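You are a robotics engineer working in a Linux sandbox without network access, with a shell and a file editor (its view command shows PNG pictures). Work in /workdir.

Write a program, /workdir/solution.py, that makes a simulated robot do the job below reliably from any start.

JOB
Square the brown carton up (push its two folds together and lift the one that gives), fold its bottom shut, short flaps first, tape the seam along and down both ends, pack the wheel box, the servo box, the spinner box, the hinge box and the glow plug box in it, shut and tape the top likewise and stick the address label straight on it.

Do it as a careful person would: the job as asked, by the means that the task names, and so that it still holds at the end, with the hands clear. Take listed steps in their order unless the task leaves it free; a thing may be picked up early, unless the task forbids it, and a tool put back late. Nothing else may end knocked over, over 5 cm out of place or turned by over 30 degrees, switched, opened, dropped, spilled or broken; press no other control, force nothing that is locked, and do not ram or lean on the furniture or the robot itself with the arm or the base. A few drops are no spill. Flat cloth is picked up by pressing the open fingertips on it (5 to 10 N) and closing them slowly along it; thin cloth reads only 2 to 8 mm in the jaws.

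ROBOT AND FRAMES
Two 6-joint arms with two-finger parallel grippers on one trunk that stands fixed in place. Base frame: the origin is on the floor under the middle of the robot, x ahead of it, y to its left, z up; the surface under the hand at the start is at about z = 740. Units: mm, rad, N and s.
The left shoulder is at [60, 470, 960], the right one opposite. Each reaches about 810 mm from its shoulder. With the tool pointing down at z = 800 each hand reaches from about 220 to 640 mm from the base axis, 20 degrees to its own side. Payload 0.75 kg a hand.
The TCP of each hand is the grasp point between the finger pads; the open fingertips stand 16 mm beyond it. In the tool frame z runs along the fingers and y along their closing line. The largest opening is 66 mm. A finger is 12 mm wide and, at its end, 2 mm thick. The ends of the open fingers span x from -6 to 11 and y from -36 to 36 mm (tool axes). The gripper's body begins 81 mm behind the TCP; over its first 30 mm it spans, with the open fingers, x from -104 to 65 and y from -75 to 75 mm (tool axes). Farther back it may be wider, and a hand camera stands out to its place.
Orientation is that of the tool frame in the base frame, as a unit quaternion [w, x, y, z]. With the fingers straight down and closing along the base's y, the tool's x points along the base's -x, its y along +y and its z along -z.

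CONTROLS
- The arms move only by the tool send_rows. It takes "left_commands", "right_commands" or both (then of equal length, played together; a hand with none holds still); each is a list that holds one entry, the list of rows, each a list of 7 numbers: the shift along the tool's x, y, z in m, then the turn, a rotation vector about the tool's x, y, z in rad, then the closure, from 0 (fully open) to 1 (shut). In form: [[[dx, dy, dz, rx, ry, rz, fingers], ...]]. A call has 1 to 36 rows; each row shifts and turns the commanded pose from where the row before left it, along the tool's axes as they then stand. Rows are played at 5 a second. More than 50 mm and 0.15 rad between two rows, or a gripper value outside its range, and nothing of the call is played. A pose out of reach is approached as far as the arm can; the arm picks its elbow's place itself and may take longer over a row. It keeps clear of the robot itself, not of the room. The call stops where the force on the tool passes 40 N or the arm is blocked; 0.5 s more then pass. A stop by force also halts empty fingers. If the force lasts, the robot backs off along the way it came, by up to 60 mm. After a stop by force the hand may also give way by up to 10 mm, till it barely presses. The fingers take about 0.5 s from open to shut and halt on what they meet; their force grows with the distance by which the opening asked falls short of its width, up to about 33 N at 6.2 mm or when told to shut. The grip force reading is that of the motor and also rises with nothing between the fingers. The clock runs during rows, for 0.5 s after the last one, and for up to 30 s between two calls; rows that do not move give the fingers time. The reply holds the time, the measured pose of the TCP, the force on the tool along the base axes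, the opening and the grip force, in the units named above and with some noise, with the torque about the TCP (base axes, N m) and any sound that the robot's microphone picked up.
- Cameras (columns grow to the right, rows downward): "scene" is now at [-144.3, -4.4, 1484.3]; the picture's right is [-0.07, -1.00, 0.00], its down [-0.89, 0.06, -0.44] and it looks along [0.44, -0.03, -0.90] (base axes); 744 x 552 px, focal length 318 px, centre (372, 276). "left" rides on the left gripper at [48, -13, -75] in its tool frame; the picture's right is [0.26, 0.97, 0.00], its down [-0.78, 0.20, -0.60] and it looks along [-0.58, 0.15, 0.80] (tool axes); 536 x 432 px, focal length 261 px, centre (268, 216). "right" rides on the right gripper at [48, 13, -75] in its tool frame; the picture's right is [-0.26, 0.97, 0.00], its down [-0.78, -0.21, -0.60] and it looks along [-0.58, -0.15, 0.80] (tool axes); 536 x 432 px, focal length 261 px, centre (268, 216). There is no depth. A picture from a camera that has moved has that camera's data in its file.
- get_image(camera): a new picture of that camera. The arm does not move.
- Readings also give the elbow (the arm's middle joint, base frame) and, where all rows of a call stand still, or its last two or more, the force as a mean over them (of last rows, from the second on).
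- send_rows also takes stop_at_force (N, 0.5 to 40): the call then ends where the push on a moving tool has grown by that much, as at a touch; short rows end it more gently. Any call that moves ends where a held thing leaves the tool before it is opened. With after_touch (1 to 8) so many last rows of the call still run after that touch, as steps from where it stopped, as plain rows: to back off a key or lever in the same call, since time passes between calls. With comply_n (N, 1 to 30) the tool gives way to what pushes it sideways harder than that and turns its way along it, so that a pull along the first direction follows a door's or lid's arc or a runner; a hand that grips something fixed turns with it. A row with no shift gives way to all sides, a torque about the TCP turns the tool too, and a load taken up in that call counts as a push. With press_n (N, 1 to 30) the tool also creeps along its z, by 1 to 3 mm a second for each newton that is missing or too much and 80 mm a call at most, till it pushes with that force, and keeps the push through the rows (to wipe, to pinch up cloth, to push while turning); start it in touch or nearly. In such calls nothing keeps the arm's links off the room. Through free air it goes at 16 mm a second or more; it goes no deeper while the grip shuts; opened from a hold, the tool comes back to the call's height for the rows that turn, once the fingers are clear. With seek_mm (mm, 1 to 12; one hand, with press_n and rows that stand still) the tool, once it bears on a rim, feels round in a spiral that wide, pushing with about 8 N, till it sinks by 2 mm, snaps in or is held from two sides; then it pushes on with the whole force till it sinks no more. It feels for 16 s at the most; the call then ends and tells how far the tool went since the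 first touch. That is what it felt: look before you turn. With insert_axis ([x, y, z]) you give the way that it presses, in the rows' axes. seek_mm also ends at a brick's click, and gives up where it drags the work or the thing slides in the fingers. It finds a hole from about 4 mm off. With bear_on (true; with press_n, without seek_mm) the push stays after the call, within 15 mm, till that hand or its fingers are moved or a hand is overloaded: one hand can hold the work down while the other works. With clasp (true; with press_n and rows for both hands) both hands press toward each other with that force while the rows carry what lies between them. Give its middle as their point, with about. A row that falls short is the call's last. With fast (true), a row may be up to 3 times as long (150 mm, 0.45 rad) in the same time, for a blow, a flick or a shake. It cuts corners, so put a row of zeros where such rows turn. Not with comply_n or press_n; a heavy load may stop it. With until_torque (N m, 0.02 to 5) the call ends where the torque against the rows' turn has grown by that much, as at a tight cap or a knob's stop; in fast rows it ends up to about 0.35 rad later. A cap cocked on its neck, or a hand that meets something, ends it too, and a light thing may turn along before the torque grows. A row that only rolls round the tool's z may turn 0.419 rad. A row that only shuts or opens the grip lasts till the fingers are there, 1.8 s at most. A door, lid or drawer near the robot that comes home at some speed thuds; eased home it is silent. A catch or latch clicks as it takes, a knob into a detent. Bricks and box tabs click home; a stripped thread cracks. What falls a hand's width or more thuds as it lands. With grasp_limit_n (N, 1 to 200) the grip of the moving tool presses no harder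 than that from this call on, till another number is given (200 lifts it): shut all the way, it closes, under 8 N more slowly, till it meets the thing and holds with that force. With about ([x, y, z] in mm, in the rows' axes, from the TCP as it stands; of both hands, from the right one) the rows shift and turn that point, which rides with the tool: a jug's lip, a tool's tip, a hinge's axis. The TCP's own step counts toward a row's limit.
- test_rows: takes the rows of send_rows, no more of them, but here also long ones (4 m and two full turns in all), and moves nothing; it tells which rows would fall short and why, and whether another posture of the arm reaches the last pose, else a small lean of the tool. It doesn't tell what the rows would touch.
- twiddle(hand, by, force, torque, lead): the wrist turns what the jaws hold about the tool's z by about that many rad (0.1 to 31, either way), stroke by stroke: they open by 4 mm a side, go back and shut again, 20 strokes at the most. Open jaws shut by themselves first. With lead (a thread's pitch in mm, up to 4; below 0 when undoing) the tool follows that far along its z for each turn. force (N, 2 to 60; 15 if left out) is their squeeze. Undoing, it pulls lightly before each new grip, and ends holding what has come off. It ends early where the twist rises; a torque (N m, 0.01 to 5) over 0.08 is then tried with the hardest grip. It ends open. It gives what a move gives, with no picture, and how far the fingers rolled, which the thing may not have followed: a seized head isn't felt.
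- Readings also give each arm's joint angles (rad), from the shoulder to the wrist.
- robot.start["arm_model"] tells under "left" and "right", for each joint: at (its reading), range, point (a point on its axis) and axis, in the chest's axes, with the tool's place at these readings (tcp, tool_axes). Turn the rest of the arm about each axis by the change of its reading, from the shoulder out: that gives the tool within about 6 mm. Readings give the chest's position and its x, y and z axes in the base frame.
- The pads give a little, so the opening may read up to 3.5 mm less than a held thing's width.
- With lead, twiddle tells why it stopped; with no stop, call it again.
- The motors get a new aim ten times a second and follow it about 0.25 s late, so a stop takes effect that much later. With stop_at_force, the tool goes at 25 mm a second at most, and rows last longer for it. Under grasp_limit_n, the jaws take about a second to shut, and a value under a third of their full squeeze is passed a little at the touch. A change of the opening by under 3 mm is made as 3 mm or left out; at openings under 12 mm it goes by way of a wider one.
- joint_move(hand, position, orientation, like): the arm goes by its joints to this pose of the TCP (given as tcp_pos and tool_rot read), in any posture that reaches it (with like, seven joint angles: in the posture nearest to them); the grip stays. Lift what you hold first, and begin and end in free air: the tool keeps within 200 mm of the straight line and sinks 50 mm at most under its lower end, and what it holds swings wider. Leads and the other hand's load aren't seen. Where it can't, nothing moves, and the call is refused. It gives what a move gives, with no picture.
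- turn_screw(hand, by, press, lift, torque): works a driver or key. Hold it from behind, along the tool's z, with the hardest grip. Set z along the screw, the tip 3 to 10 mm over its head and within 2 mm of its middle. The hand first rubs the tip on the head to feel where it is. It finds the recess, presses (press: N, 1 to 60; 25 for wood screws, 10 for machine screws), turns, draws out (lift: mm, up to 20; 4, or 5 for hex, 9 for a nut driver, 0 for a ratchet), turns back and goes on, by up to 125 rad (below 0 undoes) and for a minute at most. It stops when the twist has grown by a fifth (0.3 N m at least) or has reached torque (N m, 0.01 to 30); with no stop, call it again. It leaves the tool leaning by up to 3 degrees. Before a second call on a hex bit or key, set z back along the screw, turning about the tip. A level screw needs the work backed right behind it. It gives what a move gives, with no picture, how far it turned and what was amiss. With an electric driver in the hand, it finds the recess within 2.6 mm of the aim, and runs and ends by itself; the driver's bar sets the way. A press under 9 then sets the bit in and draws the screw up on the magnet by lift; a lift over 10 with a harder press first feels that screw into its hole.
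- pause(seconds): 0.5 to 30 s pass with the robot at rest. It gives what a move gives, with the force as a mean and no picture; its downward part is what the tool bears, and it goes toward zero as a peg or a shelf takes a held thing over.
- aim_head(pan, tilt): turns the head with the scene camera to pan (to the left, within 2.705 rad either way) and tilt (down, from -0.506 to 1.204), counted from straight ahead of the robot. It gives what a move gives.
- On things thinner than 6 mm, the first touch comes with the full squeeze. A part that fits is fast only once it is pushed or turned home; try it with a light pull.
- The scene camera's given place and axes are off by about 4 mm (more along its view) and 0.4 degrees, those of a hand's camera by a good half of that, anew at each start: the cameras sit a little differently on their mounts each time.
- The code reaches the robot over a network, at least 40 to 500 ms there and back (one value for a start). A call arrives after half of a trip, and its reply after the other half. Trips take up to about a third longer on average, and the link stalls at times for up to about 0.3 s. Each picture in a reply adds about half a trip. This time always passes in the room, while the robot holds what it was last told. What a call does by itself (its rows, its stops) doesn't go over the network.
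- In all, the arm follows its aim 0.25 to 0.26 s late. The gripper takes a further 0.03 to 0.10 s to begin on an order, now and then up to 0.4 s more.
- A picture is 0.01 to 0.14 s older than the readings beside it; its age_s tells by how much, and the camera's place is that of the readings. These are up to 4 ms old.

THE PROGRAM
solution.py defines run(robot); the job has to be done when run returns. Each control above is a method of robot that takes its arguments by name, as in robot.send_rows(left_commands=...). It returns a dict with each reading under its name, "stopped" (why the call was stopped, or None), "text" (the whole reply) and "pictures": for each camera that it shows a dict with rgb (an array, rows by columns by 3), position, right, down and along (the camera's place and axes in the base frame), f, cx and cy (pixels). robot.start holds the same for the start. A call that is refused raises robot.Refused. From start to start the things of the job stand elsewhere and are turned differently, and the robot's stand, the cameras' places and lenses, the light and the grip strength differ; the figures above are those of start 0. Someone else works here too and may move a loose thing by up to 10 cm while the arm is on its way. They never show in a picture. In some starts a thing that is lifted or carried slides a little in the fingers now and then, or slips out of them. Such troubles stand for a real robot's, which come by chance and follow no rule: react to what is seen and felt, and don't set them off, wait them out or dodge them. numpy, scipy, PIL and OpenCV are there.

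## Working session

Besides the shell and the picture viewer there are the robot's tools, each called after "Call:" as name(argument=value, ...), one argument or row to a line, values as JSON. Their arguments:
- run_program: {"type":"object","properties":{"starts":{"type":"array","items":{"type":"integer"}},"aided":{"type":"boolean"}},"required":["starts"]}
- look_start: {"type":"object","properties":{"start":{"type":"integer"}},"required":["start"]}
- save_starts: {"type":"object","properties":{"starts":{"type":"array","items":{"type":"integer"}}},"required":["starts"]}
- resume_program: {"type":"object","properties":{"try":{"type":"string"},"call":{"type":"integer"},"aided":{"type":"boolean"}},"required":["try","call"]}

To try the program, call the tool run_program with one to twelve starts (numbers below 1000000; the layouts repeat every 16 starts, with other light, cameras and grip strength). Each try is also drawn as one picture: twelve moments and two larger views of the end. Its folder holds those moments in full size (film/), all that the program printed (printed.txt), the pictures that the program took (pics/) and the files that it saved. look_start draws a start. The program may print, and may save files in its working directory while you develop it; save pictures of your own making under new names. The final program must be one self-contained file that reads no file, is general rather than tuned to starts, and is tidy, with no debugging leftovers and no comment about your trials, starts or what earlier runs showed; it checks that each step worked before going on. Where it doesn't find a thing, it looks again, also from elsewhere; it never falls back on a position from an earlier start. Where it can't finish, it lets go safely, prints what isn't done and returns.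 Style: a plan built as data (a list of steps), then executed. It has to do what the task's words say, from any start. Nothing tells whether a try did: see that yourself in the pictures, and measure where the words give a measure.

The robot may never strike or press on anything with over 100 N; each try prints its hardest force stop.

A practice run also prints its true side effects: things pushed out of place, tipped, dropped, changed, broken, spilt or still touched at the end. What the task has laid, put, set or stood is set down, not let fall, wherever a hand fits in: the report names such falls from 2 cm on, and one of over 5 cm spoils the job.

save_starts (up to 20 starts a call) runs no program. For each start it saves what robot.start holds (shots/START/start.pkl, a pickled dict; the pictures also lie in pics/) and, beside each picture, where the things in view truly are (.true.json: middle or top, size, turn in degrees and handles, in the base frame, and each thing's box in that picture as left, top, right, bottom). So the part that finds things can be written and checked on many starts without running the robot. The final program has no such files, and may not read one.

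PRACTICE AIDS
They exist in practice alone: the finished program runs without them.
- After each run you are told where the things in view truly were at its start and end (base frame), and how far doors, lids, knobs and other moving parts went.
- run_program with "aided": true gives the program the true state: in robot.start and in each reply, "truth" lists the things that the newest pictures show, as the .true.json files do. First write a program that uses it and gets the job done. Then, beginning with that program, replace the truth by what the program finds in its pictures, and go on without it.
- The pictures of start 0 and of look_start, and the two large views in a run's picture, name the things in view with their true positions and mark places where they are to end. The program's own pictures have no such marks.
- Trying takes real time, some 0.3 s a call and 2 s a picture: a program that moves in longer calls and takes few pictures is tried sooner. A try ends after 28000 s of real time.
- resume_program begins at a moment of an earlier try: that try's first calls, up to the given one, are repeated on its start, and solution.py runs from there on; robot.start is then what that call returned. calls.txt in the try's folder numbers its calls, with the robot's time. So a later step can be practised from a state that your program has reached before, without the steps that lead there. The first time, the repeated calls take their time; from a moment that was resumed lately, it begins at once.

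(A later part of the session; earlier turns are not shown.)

```bash
cd /workdir && (tools/dryall > /tmp/dryall.txt 2>&1 &) ; cat src/40_cell.py src/50_carton.py | head -c 29500
```

```text
# ---------------------------------------------------------------- the robot with what it knows of the bench

HEAD_PAN, HEAD_TILT = -0.1, 0.9

# From where (x, y, z) a hand's camera looks at which point (x, y) of the mat, y toward the arm's own side, and
# the camera's roll in degrees. They differ so that every joint's zero shows.
OUTLOOKS = [(-110, 150, 290, 30, 50, -160), (-180, 330, 310, -90, 200, -140), (-40, 340, 230, -90, 90, -70),
            (-170, 190, 240, -10, 80, -50), (-130, 190, 280, -40, 190, 50), (-110, 120, 300, -50, 30, 80),
            (-170, 350, 270, 10, 200, 70), (-30, 380, 280, 10, 30, 120)]


class Cell(Body):
    """Looks for the things of the job and remembers where they are."""

    def __init__(self, robot):
        super().__init__(robot)
        self.mounts = {arm: View(robot.start['pictures'][arm.side], arm).mount for arm in self.arms}
        self.head_errors = np.zeros(6)
        self.greys = {}
        self.doubtful = self.mat = self.carton = self.gun = self.gun_place = self.label = self.label_on_top = None
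        self.boxes = {}  # those on the bench: frame and size as they lie
        self.attempt = 0  # how often the present step has failed

    @property
    def taping_place(self):
        """Where the right arm can run the gun over the carton, clear of the leaflet and of the bench's front edge."""
        return vec(np.clip(380, self.mat[0, 3] - 85, self.mat[0, 3] - 20), -92, rad(140))

    @property
    def packing_place(self):
        """Where the left arm can reach all over the carton's floor."""
        x, shoulder = np.clip(355, self.mat[0, 3] - 85, self.mat[0, 3] - 20), self.left.shoulder
        return vec(x, shoulder[1] - np.sqrt(540 ** 2 - (x - shoulder[0]) ** 2), rad(67))

    def leaflet(self, thickness):
        return block((0, -210, 0), (thickness, 210, 320), self.mat @ pose((LEAFLET_FOOT, 20, 0), rot_y(0.42)))

    def surroundings(self):
        known = super().surroundings()
        if self.mat is not None:
            known['leaflet'] = self.leaflet(80)
            known['wall'] = block((275, -1500, 0), (600, 1500, 1500), self.mat)
            known['side table'] = block((-400, -1400, 0), (300, -660, 110), self.mat)
        if self.carton:
            known['carton'] = self.carton.bounds
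        if self.gun is not None and self.right.held != 'tape gun':
            known['gun handle'] = block((-58, -12, -GUN_HEIGHT), (80, 12, 18), self.gun)
            known['gun head'] = block((76, -46, -GUN_HEIGHT), (250, 82, 27), self.gun)
        if self.label is not None:
            known['feeder'] = block(FEEDER[0, 0], FEEDER[0, -1], self.label)
            known['label'] = block(-LABEL_HALF - Z, LABEL_HALF + Z, self.label)
        for name, (frame, lie) in self.boxes.items():
            if name != self.left.held:
                known[name] = block(lie * (-0.5, -0.5, 0), lie * (0.5, 0.5, 1), frame)
        return known

    def look(self, arm=None):
        """A view from an arm's camera, or from the head."""
        camera, self.trail = arm.side if arm else 'scene', []
        picture = self.call('get_image', camera=camera)['pictures'][camera]
        centres, radii = zip(*(each.balls(each.joints) for each in self.arms))
        view = View(picture, arm, (np.vstack(centres), np.concatenate(radii)))
        if self.mat is not None:
            view.screens = (STAND, self.leaflet(20))
        if not arm:
            view.pose = view.placed(self.head_errors)
            view.doubtful = view.doubtful if self.doubtful is None else self.doubtful
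        return view.balance(self.greys[camera]) if camera in self.greys else view

    def camera_at(self, arm, eye, target, roll):
        """The tool pose from which the hand's camera looks at a target."""
        return pose(eye, tool_axes(target - eye, y=heading(roll))) @ inverse(self.mounts[arm])

    def park(self, *arms):
        """Takes empty hands up and to the sides, out of the head's view of the bench."""
        spots = {arm: [pose((330, -arm.sign * 420, 1080), tool_axes(-Z, x=x)) for x in (-X, arm.sign * Y, X)]
                 for arm in arms or self.arms if not arm.held and gap(arm.goal, pose((330, -arm.sign * 420, 1080)))[0] > 5}
        self.visit(spots)

    def hands_are_clear(self):
        return all(not arm.held and min(self.gaps(arm, arm.joints[None], None, self.obstacles(), ()).values()) > 30
                   for arm in self.arms)

    def find(self, name, finder, arm, near):
        """What a finder makes of the head's view; failing that, with the hands out of the way; failing that, of an
        arm's views from several sides of a point."""
        def views():
            yield self.look()
            self.park()
            yield self.look()
            toward = yaw_of(arm.shoulder - near)
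            for turn in (0, 0.8, -0.8):
                eye = near + 130 * heading(toward + turn) + 300 * Z
                if not arm.held and self.visit({arm: [self.camera_at(arm, eye, near, toward + turn + roll)
                                                      for roll in (PI, 2, -2, 0)]}, {arm: FULL_OPENING}):
                    yield self.look(arm)

        for view in views():
            found = finder(view)
            if found is not None:
                return found
        raise Trouble(f'the {name} is not to be seen')

    def see_carton(self, *others):
        """Finds the carton, which is about as it is taken to be, or in one of some other states."""
        self.carton = self.find('carton', lambda view: find_carton(view, (self.carton, *others)),
                                self.right, self.carton.base[:3, 3])
        return self.carton

    def carton_stays(self):
        """Whether the carton is still where it was last seen; if not, it is found again."""
        seen = self.carton.fitted(self.look())
        distance, angle = gap(seen.frame, self.carton.frame)
        if seen.support > 0.55 and distance < 7 and angle < 0.07:
            return True
        self.park()
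        self.see_carton()
        return False

    def box_in(self, view, name, region):
        if self.carton:
            view.doubtful = np.maximum(view.doubtful, view.covered_by(self.carton.shape, 3))
        return find_box(view, name, region, self.mat)

    def see_box(self, name, view=None):
        region = self.mat @ pose((60, 200, 0)), (260, 420)
        self.boxes[name] = (view and self.box_in(view, name, region)) or self.find(
            name, lambda seen: self.box_in(seen, name, region), self.left, apply(self.mat, (0, 380, 0)))

    def see_gun(self):
        def anywhere(view):
            found = (find_gun(view, (self.mat @ pose((60, y, 0)), (230, 170))) for y in (-440, -600, -250, -60))
            return next((frame for frame in found if frame is not None), None)

        self.gun = self.find('tape gun', anywhere, self.right, apply(self.mat, (90, -440, 0)))

    def see_label(self):
        region = self.mat @ pose((120, -320, 0)), (170, 100)
        self.label = self.find('label', lambda view: find_label(view, region), self.right, region[0][:3, 3])

    def approach(self, action, stays=None, **details):
        """Swings to the start of the best ways and looks whether the thing to be handled (the carton, unless another
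        look is given) stays where it was. Plans anew if not. Returns the ways, with their runs brought up to date."""
        for _ in range(3):
            ways, self.trail = self.choose(action, **details), []
            self.swing(ways, dict.fromkeys(ways, action.width))
            if (stays or self.carton_stays)():
                ways = {arm: way._replace(run=action.make(self, arm, **way.option)) for arm, way in ways.items()}
                if all(arm.ways(way.run) for arm, way in ways.items()):
                    return ways
        raise Trouble(f'the {action.touched[0]} keeps turning up elsewhere')


def survey(cell):
    """Finds the mat and the flat carton, and calibrates the cameras and arms by them."""
    for arm in cell.arms:
        cell.anchor(arm)
    cell.call('aim_head', pan=HEAD_PAN, tilt=HEAD_TILT)
    cell.park()
    scene = cell.look()
    cell.greys['scene'] = bench_grey([scene])
    cell.mat = find_mat(scene.balance(cell.greys['scene']))
    cell.carton = Carton('lying', plan_of(cell.mat), FLAT)
    if cell.carton.sought(scene).support < 0.5:
        raise Trouble('the flat carton is not to be seen')
    cell.carton = cell.carton.sought(scene)
    views = []
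    for x, y, z, to_x, to_y, roll in OUTLOOKS:
        x = max(x, 235 - cell.mat[0, 3])  # nearer than that, a hand would meet its own shoulder
        spots = {arm: [cell.camera_at(arm, apply(cell.mat, (x, -arm.sign * y, z)),
                                      apply(cell.mat, (to_x, -arm.sign * to_y, 0)), -arm.sign * rad(roll))]
                 for arm in cell.arms}
        views += [cell.look(arm) for arm in cell.visit(spots)]
    for arm in cell.arms:
        cell.greys[arm.side] = bench_grey([view for view in views if view.arm is arm])
    views = [scene] + [view.balance(cell.greys[view.arm.side]) for view in views]
    cell.mat, errors, agreeing = calibrate(views, cell.mat, cell.carton.plan)
    if agreeing['scene'] < 80 or min(agreeing[arm.side] for arm in cell.arms) < 400:
        raise Trouble('the cameras do not agree on the mat')
    cell.head_errors = errors['scene']
    for arm in cell.arms:
        arm.errors = errors[arm.side]
    cell.park()


def find_things(cell):
    """Finds the things of the job, and notes what else looks like card to the head."""
    scene = cell.look()
    cell.see_carton()
    for name in BOXES:
        cell.see_box(name, scene)
    cell.see_gun()
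    cell.gun_place = cell.gun
    cell.see_label()
    drawings = (cardlike(scene) > 0.3) & (scene.covered_by(cell.carton.shape, 4) == 0)
    drawings &= scene.covered_by(apply(cell.leaflet(20)[0], SIGNS * cell.leaflet(20)[1])[None]) > 0
    cell.doubtful = np.float32(cv2.dilate(np.uint8(drawings), np.ones((7, 7), np.uint8)))
# ---------------------------------------------------------------- squaring the carton up

TIP = vec(2.5, 0, 17)  # the middle of the shut fingertips in the tool frame
PUSH = 30  # the force reading in N at which the folds are pressed together hard enough
CREASE = 7.8  # how high the right fingertip has to push on its fold

# The angle at the left fold, how far the tips press in (inf: by the whole push), the share of the sideways shift, speed.
OPENING = [(2, -8, 0, 40), (2, -8, 0, 40), (2, np.inf, 0, 25), (2, np.inf, 0, 25), (17, np.inf, 0, 40),
           (17, np.inf, 0, 40), (25, 9, 0, 80), (35, 5, 0, 80), (45, 3, 0, 80), (60, 2, 0.4, 80), (75, 2, 0.9, 80),
           (90, 2, 1, 80)]
# Card springs back, so it is then bent on past square by raising the left fold about the bottom right one.
OVERBENDING = [0, 10, 20, 30, 40, 46]
# On the way back (angle, how far out, how far up) the hands part early, in case the carton leans over the left one.
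RELEASING = [(40, 0, 0), (30, 0, 0), (20, 4, 0), (10, 9, 0), (3, 15, -4), (0, 26, 6), (0, 50, 46)]


def opening_keys(carton):
    start = deg(carton.corner)
    return OPENING if start < 8 else [(start, -8, 0, 40), (start, 6, 0, 30)] + [k for k in OPENING if k[0] > start + 5]


@motion(BOTH, 0, shared=choices(offset=(0, -18, 18, -34, 34)), facing=(1, -1), skew=(0, -15, 15))
def push_on_the_folds(cell, arm, offset, skew, facing, level=0, deepest=12):
    """The shut hands feel for the bench beside the folds, push the folds together, raise the right one and bend the
    carton on. The level corrects a hand's height; deepest is how far the tips press in."""
    carton = cell.carton
    frame = carton.base @ pose((0, (WIDTH * np.cos(carton.corner) - LENGTH) / 2, 0))
    shift = np.clip(apply(frame, LENGTH / 2 * Y)[1] - max(-85, cell.mat[1, 3] - 70), -50, 110)

    def tip(left, right):
        y, z, tilt = left if arm is cell.left else right
        along = rot_z(rad(skew)) @ vec(0, arm.sign * np.sin(rad(tilt)), -np.cos(rad(tilt)))
        return frame @ tool_at(vec(offset, y, z + level), tool_axes(along, x=facing * heading(rad(skew))),
                               TIP + 2 * arm.sign * facing * Y)

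    def opened(angle, press, share):
        press = min(press, deepest)
        fold = vec(-share * shift - WIDTH * np.cos(rad(angle)), CARD + WIDTH * np.sin(rad(angle)))
        push = press * unit(vec(LENGTH - share * shift, CARD) - fold) + (0, 2 * (angle < 20))
        return tip((LENGTH - share * shift - press, np.interp(angle, (17, 30, 45), (3.2, 6, 11)),
                    np.interp(angle, (60, 90), (31, 43))), (*(fold + push), np.interp(angle, (45, 90), (40, 55))))

    def bent(angle, out=0, up=0):
        return tip((LENGTH * np.cos(rad(angle)) + 1.5 + out - shift, LENGTH * np.sin(rad(angle)) + 17.5 + up,
                    np.interp(angle, (0, 20), (45, 60))), (-1.5 - out - shift, WIDTH + 4.5 + 0.6 * up, 60))

    side, rise = -WIDTH * np.cos(carton.corner) - 12, WIDTH * np.sin(carton.corner)
    heights = ([(60, 60), (8, 8), (-8, -6), (12, 34), (9, 18)] if carton.corner < rad(8) else
               [(z, z + rise) for z in (60, 7, 7, 7, 7)])
    run = [tip((LENGTH + 12, left, 31), (side, right, 40)) for left, right in heights]
    run += [opened(*key[:3]) for key in opening_keys(carton)]
    return run + [bent(angle) for angle in OVERBENDING] + [bent(*key) for key in RELEASING]


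def square_up(cell):
    """The carton gives only if it is pushed firmly and at the height of its creases, to a millimetre or two."""
    def revise(arm, **changes):
        option = {**ways[arm].option, **changes}
        ways[arm] = ways[arm]._replace(option=option, run=push_on_the_folds.make(cell, arm, **option))

    def play(first, last, dwell=0):
        cell.move(legs(ways, first, last), speeds[first:last], dwell=dwell)
        return last

    def height(arm):
        return apply(arm.at, TIP + 2 * arm.sign * ways[arm].option['facing'] * Y)[2] - BENCH

    if cell.attempt:
        make_room(cell)
    (left, right), ways = cell.arms, cell.approach(push_on_the_folds)
    speeds = [80, 80, 25, 60, 60] + [key[3] for key in opening_keys(cell.carton)] + [50, 50, 50, 70, 70, 70]
    done = play(1, 3, dwell=2)
    if cell.carton.corner < rad(8):
        floor = {arm: height(arm) for arm in cell.arms}
        for arm in cell.arms:
            log('   touch', floor[arm])
            revise(arm, level=np.clip(floor[arm] - 2.2, -10, 8))
        done = play(done, 5, dwell=1)
        revise(right, level=ways[right].option['level'] + right.goal[2, 3] - right.at[2, 3] - 0.4)
        deepest, missing = 0, 12
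        while missing > 3 and deepest < 24:
            deepest += missing / 3
            for arm in cell.arms:
                revise(arm, deepest=deepest)
            done = play(done, 8, dwell=1) - 1
            missing = PUSH + 1.5 * cell.attempt - max(norm(left.force), norm(right.force))
            low = floor[right] + CREASE - height(right)
            revise(right, level=ways[right].option['level'] + np.clip(0.8 * low, -0.5, 2))
        done = play(done, 14)
        log('   excess', gap(left.at, right.at)[0] - gap(left.goal, right.goal)[0])
        if gap(left.at, right.at)[0] > gap(left.goal, right.goal)[0] + 26:
            cell.move({arm: way.run[12:4:-1] + [shifted(way.run[k], -25 * (arm is right) * Y) for k in (5, 0)]
                       for arm, way in ways.items()}, speed=60)
            raise Trouble('the carton does not give')
    play(done, len(speeds))
    middle = np.mean([apply(way.run[-2], TIP) for way in ways.values()], 0)
    middle -= ways[left].option['offset'] * cell.carton.base[:3, 0]
    cell.carton = Carton('lying', (*middle[:2], cell.carton.plan[2]), rad(86))
    cell.wait(16)
    cell.move(legs(ways, len(speeds)), speed=85)


def is_squared(cell):
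    return cell.see_carton(*(cell.carton.but(corner=corner) for corner in (1.1, 0.7, 0.35, FLAT))).corner > rad(78)


@motion('right', 0, facing=(1, -1), tilt=(0, -12), turn=(0, 90))
def nudge_of_the_flat_carton(cell, _, offset, travel, facing, tilt, turn):
    axes = tool_axes(np.tan(rad(tilt)) * Y - Z, x=facing * heading(rad(turn)))
    edge = -(LENGTH + WIDTH) / 2 - 2 - 7 * bool(turn)
    return [cell.carton.base @ tool_at(vec(offset, edge + y, z), axes, TIP)
            for y, z in ((-12, 70), (-12, 4), (travel, 4), (travel - 10, 70))]


def nudged(carton, offset, travel):
    """The flat carton after a push on its right edge, some way from the middle."""
    share = travel / (offset ** 2 + 120 ** 2)
    return carton.but(plan=plan_of(carton.base @ pose(120 ** 2 * share * Y, rot_z(offset * share))))


def needed_nudge(cell):
    """The push that gives both hands room at the flat carton's folds, or None if they have it."""
    def cost(nudge):
        supposed = cell.supposing(boxes={}, carton=nudged(cell.carton, **nudge))
        return supposed.weigh(push_on_the_folds)[0] + nudge['travel'] / 15 + 40 * max(0, -supposed.carton.plan[2] - 0.05)

    if cell.carton.corner > FLAT or cost({'offset': 0, 'travel': 0}) < 22:
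        return None
    return min((nudge for _, nudge in choices(offset=(-90, -45, 0), travel=(40, 70, 100))), key=cost)


def nudge_carton(cell, nudge):
    ways = cell.approach(nudge_of_the_flat_carton, **nudge)
    cell.move(legs(ways, 1, 2), speed=80)
    cell.settle(cell.right)
    cell.move(legs(ways, 2), speed=[50, 120])
    cell.carton = nudged(cell.carton, **nudge)
    cell.park()
    cell.see_carton()


# ---------------------------------------------------------------- moving the carton

@motion('right', 44, tilt=(15, 25, 35), lag=(10, 17), swerve=(20, 10, 30), facing=(1, -1))
def lift_by_the_flap(cell, _, tilt, lag, swerve, facing):
    """The hand pinches the upper flap at the lying carton's mouth and tips it up about its far lower edge."""
    carton, place = cell.carton, cell.taping_place
    side = WIDTH / 2 * heading(carton.corner)
    edge, pinch = side + vec(0, CARD, -126), -side + vec(10, -CARD / 2, 110)
    first, last = apply(carton.frame, edge), apply(carton.but(stance='bottom up', plan=place).frame, edge)
    last -= 24 * heading(place[2] - rad(105))  # the flap bends and slides in the fingers, and lets the carton run ahead
    room = cell.mat[0, 3] + LEAFLET_FOOT - first[0]

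    def raised(angle, lift):
        share = ramp(angle, np.interp(room, (20, 70), (8, 28)), 85)
        yaw = rot_z(carton.plan[2] + share * (place[2] - PI / 2 - carton.plan[2]))
        held = tool_at(first + share * (last - first) + lift * Z, yaw @ rot_y(rad(angle)) @ LYING, edge)
        hand = yaw @ rot_y(rad(np.clip(angle, tilt, 90 - lag)))
        return pose(apply(held, pinch), hand @ tool_axes(heading(rad(swerve)), y=facing * Z))

    grasp, end = raised(0, 0), raised(90, 0)
    return ([shifted(grasp, -50 * grasp[:3, 2]), grasp] + [raised(angle, 10) for angle in range(15, 91, 15)]
            + [end, shifted(end, 30 * Z), shifted(end, 30 * Z - 35 * end[:3, 2])])


def stand_up(cell):
    if cell.carton.stance != 'lying':
        return shift_carton(cell, cell.taping_place)
    arm, ways = cell.right, cell.approach(lift_by_the_flap)
    cell.move(legs(ways, 1, 2), speed=80)
    cell.pinch('flap', {arm: 12}, 11)
    cell.move(legs(ways, 2, -2), speed=[150] * 6 + [50])
    cell.carton = cell.carton.but(stance='bottom up', plan=cell.taping_place, flaps=(0, 0, 0, 0))
    cell.grip({arm: lift_by_the_flap.width})
    cell.move(legs(ways, -2))


def stands_at(cell, place):
    return norm(cell.carton.plan[:2] - place[:2]) < 22 and abs(wrap(cell.carton.plan[2] - place[2])) < rad(9)


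def is_stood_up(cell):
    fallen = cell.carton.but(stance='lying', plan=cell.carton.plan - (0, 0, PI / 2))
    return cell.see_carton(*[fallen] * (cell.carton.stance != 'lying')).stance != 'lying' and stands_at(cell, cell.taping_place)


@motion(BOTH, 40, shared=choices(tilt=(0, 12, 22)), facing=(1, -1), lean=(0, 15, -15, 30, -30))
def carry_by_the_flaps(cell, arm, place, tilt, facing, lean):
    """Both hands pinch the upright short flaps and slide the carton to a place."""
    def pinch(frame, up=0):
        along = -Z - np.tan(rad(lean)) * Y + np.tan(rad(tilt)) * arm.sign * X
        axes = rot_z(cell.carton.corner - PI / 2) @ tool_axes(along, y=facing * X)
        return frame @ pose((-arm.sign * (LENGTH + CARD) / 2, 0, 108 + up), axes)

    first, last = cell.carton.frame, cell.carton.but(plan=place).frame
    return ([pinch(first, 55), pinch(first)] + [pinch(blend(first, last, k / 4), 4) for k in range(5)]
            + [pinch(last), pinch(last, 55)])


def shift_carton(cell, place):
    ways = cell.approach(carry_by_the_flaps, place=place)
    cell.move(legs(ways, 1, 2), speed=100)
    cell.pinch('flaps', dict.fromkeys(cell.arms, 10), 9)
    cell.move(legs(ways, 2, -1), speed=80)
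    cell.carton = cell.carton.but(plan=place)
    cell.grip(dict.fromkeys(cell.arms, 30))
    cell.move(legs(ways, -1))


def bring_to_taping(cell):
    shift_carton(cell, cell.taping_place)


def is_at_taping(cell):
    cell.see_carton()
    return stands_at(cell, cell.taping_place)


# The share of the way, the roll, the height of the grip, the hands' tilt, how far they press, the speed.
TURNING = [(0, 0, 152, 33, -45, 0), (0, 0, 108, 33, -8, 100), (0, 0, 108, 33, 10, 30), (0, 0, 108, 33, 10, 30),
           (0.1, 0, 170, 25, 10, 100), (0.2, 20, 200, 20, 10, 100), (0.3, 50, 205, 12, 10, 120),
           (0.4, 90, 205, 0, 10, 120), (0.5, 130, 205, -12, 10, 120), (0.7, 160, 200, -22, 10, 120),
           (0.9, 180, 160, -28, 10, 120), (1, 180, 108, -33, 10, 100), (1, 180, 80, -33, 10, 40),
           (1, 180, 80, -33, -12, 30)]
DIAGONAL = np.arctan2(WIDTH / 2 + CARD, LENGTH / 2 + CARD)


@motion(BOTH, FULL_OPENING, shared=choices(direction=(1, -1)), steeper=(0, 6, 12))
def roll_over(cell, arm, direction, steeper):
    """Open fingers take two opposite corners between them, and roll the carton over about that diagonal."""
    first, last = cell.carton.plan - (0, 0, DIAGONAL), cell.packing_place + (0, 0, DIAGONAL)
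    out, run = -arm.sign * X, []
    for share, roll, height, tilt, press, _ in TURNING:
        frame = on_bench(*(first + share * (last - first))) @ pose(height * Z, rot_x(direction * rad(roll)))
        axes = tool_axes(-Z * np.tan(rad(tilt + steeper * (share == 0))) - out, x=Z)
        run.append(frame @ tool_at((107.4 - press) * out - arm.sign * 12.4 * Y, axes,
                                   TIP + np.interp(tilt, (-10, 10), (-8.5, 8.5)) * X))
    return run + [shifted(run[-1], -70 * run[-1][:3, 2])]


def turn_over(cell):
    if cell.carton.stance == 'upright':
        return shift_carton(cell, cell.packing_place)
    cell.move(legs(cell.approach(roll_over), 1), speed=[key[5] for key in TURNING[1:]] + [80])
    cell.carton = Carton('upright', cell.packing_place, PI - cell.carton.corner)


def is_upright(cell):
    unturned = Carton('bottom up', cell.taping_place, flaps=[PI / 2] * 4)
    return cell.see_carton(unturned).stance == 'upright' and stands_at(cell, cell.packing_place)


# ---------------------------------------------------------------- the flaps

SHORT, LONG = [1, 3], [0, 2]

# The flap's angle, the fingertip's distance from its crease and from its middle, the hand's outward tilt and width.
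SHORT_FOLD = [(0, 60, 8, 15, 30), (20, 60, 8, 15, 30), (40, 60, 8, 16, 30), (60, 60, 10, 20, 30), (75, 58, 14, 22, 30),
              (90, 56, 18, 22, 22), (110, 55, 25, 17, 14), (130, 55, 25, 13, 14), (145, 55, 25, 8, 14),
              (160, 55, 25, 3, 14), (172, 55, 25, 0, 14)]


def on_flap(out, angle, radius, off=0):
    """A point off a flap's outer face in the carton's frame, given the side it is on and its fold in degrees."""
    hinge = out * (LENGTH / 2, WIDTH / 2, 0) + (SHORT_HINGE if out[0] else LONG_HINGE) * Z
    c, s = np.cos(rad(angle)), np.sin(rad(angle))
    return hinge + radius * (c * Z - s * out) + (CARD + off) * (c * out + s * Z)


def leading_edge(tilt, angle, facing):
    """The edge of the fingertips that meets a flap which is folded by an angle, with the hand tilted outward."""
    return TIP + 8.5 * facing * np.interp(tilt + angle, (80, 100), (1, -1)) * X


def with_flaps(carton, which, angle):
    flaps = carton.flaps.copy()
    flaps[which] = rad(angle)
    return carton.but(flaps=flaps)


@motion(BOTH, 30, side=(1, -1), lean=(22, 29))
def short_fold(cell, arm, deepest, side, lean):
    """The fingers go astride a short flap and push it with the outer one's pad, for on their slippery ends the open
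    carton would shear away. They take it so far down that it springs back no higher than level."""
    out, start = -arm.sign * X, max(0, deg(cell.carton.flaps[SHORT].min()))

    def pad(angle, radius, aside, tilt, width, off=0):
        axes = tool_axes(np.tan(rad(lean)) * side * Y - Z - np.tan(rad(tilt)) * out, x=-side * Y)
        point = on_flap(out, np.clip(angle, start, deepest), radius, off) + aside * side * Y
        return cell.carton.frame @ tool_at(point, axes, TIP + (8.5, width / 2 * np.sign(axes[:, 1] @ out), 0))

    folding = [pad(*key) for key in SHORT_FOLD]
    astride = pad(*SHORT_FOLD[0], off=11)
    return [shifted(astride, 45 * Z), astride] + folding + folding[-2:4:-1] + [shifted(folding[5], 70 * Z)]


def fold_short_flaps(cell, deepest, hold):
    ways, count = cell.approach(short_fold, deepest=deepest), 2 + len(SHORT_FOLD)
    widths = [short_fold.width] + [key[4] for key in SHORT_FOLD]
    cell.move(legs(ways, 1, count), speed=[90] + [55] * 9 + [40] * 2, widths=dict.fromkeys(ways, widths))
    cell.wait(hold)
    cell.carton = with_flaps(cell.carton, SHORT, 92)
    cell.move(legs(ways, count), speed=90)


def least_fold(cell, pair):
    """In degrees, of a pair of flaps that should be folded, though one or both may have been missed."""
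    missed = (with_flaps(cell.carton, which, 5) for which in (pair[:1], pair[1:], pair))
    return deg(cell.see_carton(*missed).flaps[pair].min())


def short_flaps_are_in(cell, *_):
    return least_fold(cell, SHORT) > 55


@motion(BOTH, 0, facing=(1, -1), tilt=(3, 10, 18), lean=(0, -10, -20))
def long_fold(cell, arm, facing, tilt, lean):
    """The left arm is the softer one in this direction and has to lead, or the carton would slip from between."""
    def tip(angle, radius, off):
        lead = 15 * np.cos(rad(angle)) * ramp(angle, start, start + 14) * (arm is cell.left and not off)
        return tool_at(on_flap(out, angle, radius, off) - lead * out, axes, leading_edge(tilt, angle, facing))

    out = arm.sign * Y
    start = min(deg(cell.carton.flaps[0 if arm is cell.right else 2]), 30)
    keys = [(start, 100, 30), (start, 62, 20)]
    keys += [(start + share * (60 - start), 60 - 8 * share, 0) for share in (0, 0.25, 0.5, 0.75, 1)]
    keys += [(80, 48, 0), (106, 50, 0), (45, 55, 15), (20, 100, 25)]
    tilt, lean = (40 - tilt, lean) if arm is cell.right else (22 - tilt / 2, 45 + lean)
    axes = tool_axes(-Z - np.tan(rad(tilt)) * out - np.tan(rad(lean)) * X, x=-facing * out)
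    return [cell.carton.frame @ tip(*key) for key in keys]


def fold_long_flaps(cell):
    ways = cell.approach(long_fold)
    cell.move(legs(ways, 1, 2), speed=100)
    cell.settle(*cell.arms)
    cell.move(legs(ways, 2, -2), speed=[60] + [50] * 4 + [40] * 2)
    cell.wait(15)
    cell.carton = with_flaps(cell.carton, LONG, 52)
    cell.move(legs(ways, -2), speed=[80, 120])


def long_flaps_are_in(cell):
    return least_fold(cell, LONG) > 40


@motion(BOTH, 0, lean=(28, 22, 34, 40))
def push_outward(cell, arm, lean):
    out = -arm.sign * Y
    keys = [(0, 115, 22), (0, 58, 22), (0, 58, 4), (20, 58, 3), (40, 58, 2), (60, 58, 0), (80, 58, 0), (95, 58, 0),
            (95, 58, 0), (95, 58, 0), (70, 58, 0), (45, 62, 10), (15, 125, 10)]
    return [cell.carton.frame @ tool_at(
        on_flap(out, -angle, radius, -CARD - off),
        tool_axes(arm.sign * np.tan(rad(lean)) * X - Z - np.interp(angle, (60, 120), (0.16, 0)) * out, x=arm.sign * X),
        TIP) for angle, radius, off in keys]


def spread_long_flaps(cell):
    """Bends the long flaps outward, to make room for a hand in the carton."""
    cell.move(legs(cell.approach(push_outward), 1), speed=[80] * 6 + [40] * 3 + [100] * 3)
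    cell.carton = with_flaps(cell.carton, LONG, -50)


def long_flaps_are_out(cell):
    return cell.see_carton(with_flaps(cell.carton, LONG, -10)).flaps[LONG].max() < rad(-36)
```

```bash
cd /workdir && tail -n 75 src/50_carton.py; cat src/60_tape.py
```

```text
    folding = [pad(*key) for key in SHORT_FOLD]
    astride = pad(*SHORT_FOLD[0], off=11)
    return [shifted(astride, 45 * Z), astride] + folding + folding[-2:4:-1] + [shifted(folding[5], 70 * Z)]


def fold_short_flaps(cell, deepest, hold):
    ways, count = cell.approach(short_fold, deepest=deepest), 2 + len(SHORT_FOLD)
    widths = [short_fold.width] + [key[4] for key in SHORT_FOLD]
    cell.move(legs(ways, 1, count), speed=[90] + [55] * 9 + [40] * 2, widths=dict.fromkeys(ways, widths))
    cell.wait(hold)
    cell.carton = with_flaps(cell.carton, SHORT, 92)
    cell.move(legs(ways, count), speed=90)


def least_fold(cell, pair):
    """In degrees, of a pair of flaps that should be folded, though one or both may have been missed."""
    missed = (with_flaps(cell.carton, which, 5) for which in (pair[:1], pair[1:], pair))
    return deg(cell.see_carton(*missed).flaps[pair].min())


def short_flaps_are_in(cell, *_):
    return least_fold(cell, SHORT) > 55


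@motion(BOTH, 0, facing=(1, -1), tilt=(3, 10, 18), lean=(0, -10, -20))
def long_fold(cell, arm, facing, tilt, lean):
    """The left arm is the softer one in this direction and has to lead, or the carton would slip from between."""
    def tip(angle, radius, off):
        lead = 15 * np.cos(rad(angle)) * ramp(angle, start, start + 14) * (arm is cell.left and not off)
        return tool_at(on_flap(out, angle, radius, off) - lead * out, axes, leading_edge(tilt, angle, facing))

    out = arm.sign * Y
    start = min(deg(cell.carton.flaps[0 if arm is cell.right else 2]), 30)
    keys = [(start, 100, 30), (start, 62, 20)]
    keys += [(start + share * (60 - start), 60 - 8 * share, 0) for share in (0, 0.25, 0.5, 0.75, 1)]
    keys += [(80, 48, 0), (106, 50, 0), (45, 55, 15), (20, 100, 25)]
    tilt, lean = (40 - tilt, lean) if arm is cell.right else (22 - tilt / 2, 45 + lean)
    axes = tool_axes(-Z - np.tan(rad(tilt)) * out - np.tan(rad(lean)) * X, x=-facing * out)
    return [cell.carton.frame @ tip(*key) for key in keys]


def fold_long_flaps(cell):
    ways = cell.approach(long_fold)
    cell.move(legs(ways, 1, 2), speed=100)
    cell.settle(*cell.arms)
    cell.move(legs(ways, 2, -2), speed=[60] + [50] * 4 + [40] * 2)
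    cell.wait(15)
    cell.carton = with_flaps(cell.carton, LONG, 52)
    cell.move(legs(ways, -2), speed=[80, 120])


def long_flaps_are_in(cell):
    return least_fold(cell, LONG) > 40


@motion(BOTH, 0, lean=(28, 22, 34, 40))
def push_outward(cell, arm, lean):
    out = -arm.sign * Y
    keys = [(0, 115, 22), (0, 58, 22), (0, 58, 4), (20, 58, 3), (40, 58, 2), (60, 58, 0), (80, 58, 0), (95, 58, 0),
            (95, 58, 0), (95, 58, 0), (70, 58, 0), (45, 62, 10), (15, 125, 10)]
    return [cell.carton.frame @ tool_at(
        on_flap(out, -angle, radius, -CARD - off),
        tool_axes(arm.sign * np.tan(rad(lean)) * X - Z - np.interp(angle, (60, 120), (0.16, 0)) * out, x=arm.sign * X),
        TIP) for angle, radius, off in keys]


def spread_long_flaps(cell):
    """Bends the long flaps outward, to make room for a hand in the carton."""
    cell.move(legs(cell.approach(push_outward), 1), speed=[80] * 6 + [40] * 3 + [100] * 3)
    cell.carton = with_flaps(cell.carton, LONG, -50)


def long_flaps_are_out(cell):
    return cell.see_carton(with_flaps(cell.carton, LONG, -10)).flaps[LONG].max() < rad(-36)
# ---------------------------------------------------------------- taping

GUN_BALLS = np.array([(-45, 0, 0, 20), (-15, 0, 0, 20), (15, 0, 0, 20), (50, 0, 0, 24), (131, 27, 0, 58),
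                      (180, 0, 0, 36), (210, -18, 0, 32), (235, -30, 0, 28)], float)

# The roller's way in the carton's frame: along the seam, height, and the gun's forward lean in degrees.
# It lies inside the carton by as much as the soft arm needs to press the tape on.
TO_THE_FIRST_END = [(-160, 20, 0), (-140, 4, 0), (-134, 11, 0)]
ONTO_THE_TOP = [(-102, 66, 0), (-104, 76, 0), (-104, 76, 0), (-100, 51, 0), (-90, 51, 5), (-75, 51, 10), (-50, 51, 15)]
ALONG_THE_SEAM = [(0, 51, 20), (50, 51, 25), (90, 52, 30), (108, 54, 35), (130, 64, 45), (144, 76, 60), (141, 68, 70)]
TO_THE_SECOND_END = [(136, 45, 84), (128, 45, 84)]
CUTTING = [(112, 11, 55), (122, 11, 40), (135, 11, 32), (165, 11, 32), (190, 26, 20)]
RETURNING = [(170, 135, 20), (-160, 135, 0)]
SKETCH = (TO_THE_FIRST_END[1:2] + ONTO_THE_TOP[::6] + ALONG_THE_SEAM[3:4] + TO_THE_SECOND_END[:1] + [(100, 18, 84)]
          + CUTTING[2:] + RETURNING)
DRIFTS = (8, 15, 0)  # guesses at how far the leaning gun's weight bends the roller aside, unseen by the motors

# Where the tape has to show.
SEAM_SPOTS = grid(range(-95, 96, 19), [0], LONG_HINGE + CARD)
END_SPOTS = np.array([(LENGTH / 2 + CARD, 0, LONG_HINGE - depth) for depth in (9, 18, 27, 36)])


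def gun_at(frame, along, height, lean):
    return frame @ tool_at(vec(along, 0, height), np.column_stack([-Z, -X, Y]) @ rot_z(rad(lean)), ROLLER)


def gun_ready(carton):
    """Where the gun hangs nose down beside the carton."""
    return gun_at(carton.base, -160, 215, 0)


def strip(carton, keys, drift=0):
    """The gun's poses along part of a strip. Low down it leans less, to keep the hand above the robot's stand."""
    return [gun_at(carton.frame @ pose(-drift * np.sin(rad(lean)) * Y), along, height,
                   min(lean, np.interp(carton.frame[2, 3] + height - BENCH, (40, 98, 130), (64, 76, 84))))
            for along, height, lean in keys]


def raising(cell, roll, swivel):
    """The gun's poses as it is tipped up steeply on its nose, so that it does not twist in the fingers, and then lifted.
    A little roll and swivel at the outset lead the wrist past its limits."""
    end, yaw, nose = gun_ready(cell.carton), yaw_of(cell.gun[:3, 0]), apply(cell.gun, NOSE)
    poses = [tool_at(nose - 54 * share * heading(yaw),
                     rot_z(yaw + share * rad(swivel)) @ rot_y(share * PI / 4) @ rot_x(rad(roll) * (1 - share ** 2)), NOSE)
             for share in np.linspace(0, 1, 4)]
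    yaw += rad(swivel)
    first, last, turn = apply(poses[-1], HELD_AT), apply(end, HELD_AT), (yaw_of(end[:3, 2]) - yaw) % (2 * PI)
    too_far = cell.right.outward(cell.gun) * max(0, norm((cell.gun[:3, 3] - cell.right.shoulder)[:2]) - 350)
    for share, dip, rise, drawn_in in ((0, 59, 0, 0.8), (0.1, 62, 0.5, 1), (0.3, 66, 0.9, 1), (0.45, 70, 1, 0.7),
                                       (0.6, 75, 1, 0.4), (0.8, 85, 1, 0.2), (1, 90, 1, 0)):
        axes = rot_z(yaw + share * turn) @ rot_y(rad(dip))
        first[2] = (nose + axes @ (HELD_AT - NOSE))[2]
        poses.append(tool_at(first + (last - first) * (share ** 1.5, share ** 1.5, rise) - drawn_in * too_far, axes, HELD_AT))
    return poses


def gun_grasp(tilt):
    return tool_at(HELD_AT - 16 * Z, tool_axes((np.sin(rad(tilt)), 0, -np.cos(rad(tilt))), y=-Y), 17 * Z)


@motion('right', 50, ('gun handle', 'gun head', 'carton'), tilt=(37, 44, 30), roll=(0, 5, 9), swivel=(10, 30))
def work_with_the_gun(cell, _, tilt, roll, swivel):
    """From where the hand looks at the gun, where it grasps it, how it lifts it, and a sketch of the taping."""
    run = [gun @ gun_grasp(tilt) for gun in raising(cell, roll, swivel) + strip(cell.carton, SKETCH)]
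    return [shifted(run[0], cell.gun[:3, :3] @ by) for by in ((-50, -15, 125), (-5, -roll, 60))] + run


def take_gun(cell):
    arm = cell.right

    def gun_stays():
        before = cell.gun
        cell.gun = find_gun(cell.look(arm), (before @ pose(ROLL_MIDDLE), (120, 120)))
        if cell.gun is None:
            cell.gun = before
            cell.see_gun()
        distance, angle = gap(before, cell.gun)
        return distance < 20 and angle < 0.15

    if arm.held:
        cell.put_back(arm)
    cell.see_gun()
    way = cell.approach(work_with_the_gun, gun_stays)[arm]
    cell.move({arm: way.run[1]})
    cell.settle(arm)
    cell.move({arm: way.run[2]}, speed=90, dwell=1)
    cell.pinch('handle', {arm: 22}, 5)
    home = cell.supposing(gun=cell.gun_place).weigh(
        work_with_the_gun._replace(options=choices(tilt=[way.option['tilt']], roll=(0, 5, 9), swivel=(10, 30))))[1]
    arm.hold('tape gun', gun_grasp(way.option['tilt']), GUN_BALLS, (home[arm] if home else way).run[12:0:-1])
    cell.move({arm: way.run[3:13]}, speed=[100] * 3 + [150] * 7)
    cell.make_sure_of(arm)


def holds_gun(cell):
    """Whether the head sees the gun in the hand, sitting so that it can be worked; notes how it sits there."""
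    arm = cell.right
    if not arm.held:
        return False
    view = cell.look()
    view.balls, view.doubtful = [part[:-len(GUN_BALLS)] for part in view.balls], np.zeros_like(view.doubtful)
    gun = find_held_gun(view, arm.at @ inverse(arm.grasp))
    log('   gun', gun is not None and (apply(arm.grasp @ inverse(arm.at) @ gun, ROLLER) - ROLLER, deg(turn_of(arm.grasp @ inverse(arm.at) @ gun))))
    if gun is None:
        return False
    grasp = inverse(gun) @ arm.at
    way_back = [p @ inverse(arm.grasp) @ grasp for p in arm.way_back]
    arm.grasp, arm.way_back = grasp, way_back if arm.ways(way_back) else arm.way_back
    return bool(arm.ways([gun @ grasp for gun in strip(cell.carton, SKETCH)]))


@motion('left', FULL_OPENING, tilt=(50, 42, 34), facing=(1, -1))
def hold_on_both_flaps(cell, _, tilt, facing):
    axes = tool_axes(-Z - np.tan(rad(tilt)) * X, y=facing * Y)
    return [cell.carton.frame @ tool_at(vec(55, 0, z), axes, TIP - 8.5 * facing * X) for z in (112, 87, 26)]


@motion('left', 0, lean=(0.6, 0.9, 1.2))
def hold_beside_the_seam(cell, _, lean):
    axes = tool_axes((-lean, 1, -1), x=Y)
    return [cell.carton.frame @ tool_at(vec(30, -56, z), axes, TIP - 8.5 * X) for z in (100, 34)]


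def tape_seam(cell):
    """The left hand holds the flaps shut while the gun runs up one end, along the seam and down the other end.
    The fingers let the gun twist at little more than the force that the tape needs. So on each end the roller presses
    in by small steps until the tape is heard to take, and keeps pressing further in as it rolls."""
    (left, right), sag = cell.arms, np.zeros(3)

    def roll(keys, speed=35):
        guns = strip(cell.carton, keys, DRIFTS[cell.attempt])
        cell.move({right: [shifted(gun, -sag) @ right.grasp for gun in guns]}, speed)

    def press_on(steps, height, lean):
        girth = right.width
        for along in steps:
            roll([(along, height, lean)])
            if 'rip' in cell.heard or right.width > girth + 0.7:
                break
        return along

    if cell.attempt and not holds_gun(cell):
        take_gun(cell)
        if not holds_gun(cell):
            raise Trouble('the tape gun does not sit well in the hand')
    holding = cell.approach(hold_on_both_flaps)
    cell.settle(left)
    cell.move(legs(holding, 1), speed=50)
    cell.carton = with_flaps(cell.carton, LONG, 90)
    view = cell.look()
    log('   shut', [(deg(c.flaps[LONG]).round(), round(c.support, 2)) for c in (with_flaps(cell.carton, k, 45).fitted(view) for k in ([], [0], [2]))])
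    cell.move({right: gun_ready(cell.carton) @ right.grasp})
    roll(TO_THE_FIRST_END[:1], 120)
    cell.settle(right)
    roll(TO_THE_FIRST_END[1:], 70)
    roll([(press_on(range(-112, -79, 4), 11, 0) + 10, 52, 0)] + ONTO_THE_TOP)
    cell.move({left: shifted(left.goal, vec(0, 20, 60))})
    holding = cell.choose(hold_beside_the_seam)
    cell.swing(holding, {left: 0})
    cell.move(legs(holding, 1), speed=50)
    roll(ALONG_THE_SEAM, 45)
    seam = cell.carton.frame[:3, 0]
    sag = apply(right.at @ inverse(right.grasp), ROLLER) - apply(right.goal @ inverse(right.grasp), ROLLER)
    sag -= seam * (sag @ seam)
    roll(TO_THE_SECOND_END, 20)
    roll([(press_on(range(120, 87, -4), 45, 84) - 10, 11, 84)] + CUTTING, [35] * 4 + [60] * 2)
    cell.move(legs(holding, 0, 1))
    cell.park(left)
    sag = np.zeros(3)
    roll(RETURNING, 150)
    cell.move({right: gun_ready(cell.carton) @ right.grasp})
    cell.make_sure_of(right)


def shows_tape(view, carton, spots):
    """Whether tape shows, by its redder colour, at those of some spots on the carton that are in view."""
    on, beside = (np.mean([view.at(apply(carton.frame, spots + y * Y), view.redness) for y in offsets], 0)
                  for offsets in ((-12, -7, 7, 12), (-54, -44, 44, 54)))
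    seen = view.sees(apply(carton.frame, spots))
    log('   tape', (on / beside * 100 * seen).astype(int))
    return seen.any() and (on > 1.2 * beside)[seen].all()


def is_taped(cell):
    """Whether the head sees tape all along the seam and down the end that faces it."""
    return shows_tape(carton=cell.see_carton(), view=cell.look(), spots=np.vstack([SEAM_SPOTS, END_SPOTS]))


def hidden_end_is_taped(cell):
    arm, frame = cell.right, cell.carton.frame
    spots = END_SPOTS * (-1, 1, 1)
    target, eyes = apply(frame, spots[1]), apply(frame, [(-250, 70, 130), (-230, 100, 160), (-215, 130, 200)])
    if not cell.visit({arm: [cell.camera_at(arm, eye, target, yaw_of(target - eye) + roll)
                             for eye in eyes for roll in (0, 0.6, -0.6)]}, {arm: FULL_OPENING}):
        raise Trouble("no way is found to look at the carton's hidden end")
    return shows_tape(cell.look(arm), cell.carton, spots)


def mend_tape(cell):
    """Tapes once more, if a first look has found the hidden end bare."""
    if cell.attempt:
        tape_seam(cell)
        return_gun(cell)


def return_gun(cell):
    if not cell.right.held and not gun_is_back(cell):
        take_gun(cell)
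    if cell.right.held:
        holds_gun(cell)
        cell.put_back(cell.right)
    cell.park(cell.right)


def gun_is_back(cell):
    if cell.right.held:
        return False
    cell.see_gun()
    distance, angle = gap(cell.gun_place, cell.gun)
    return distance < 35 and angle < rad(20)
```

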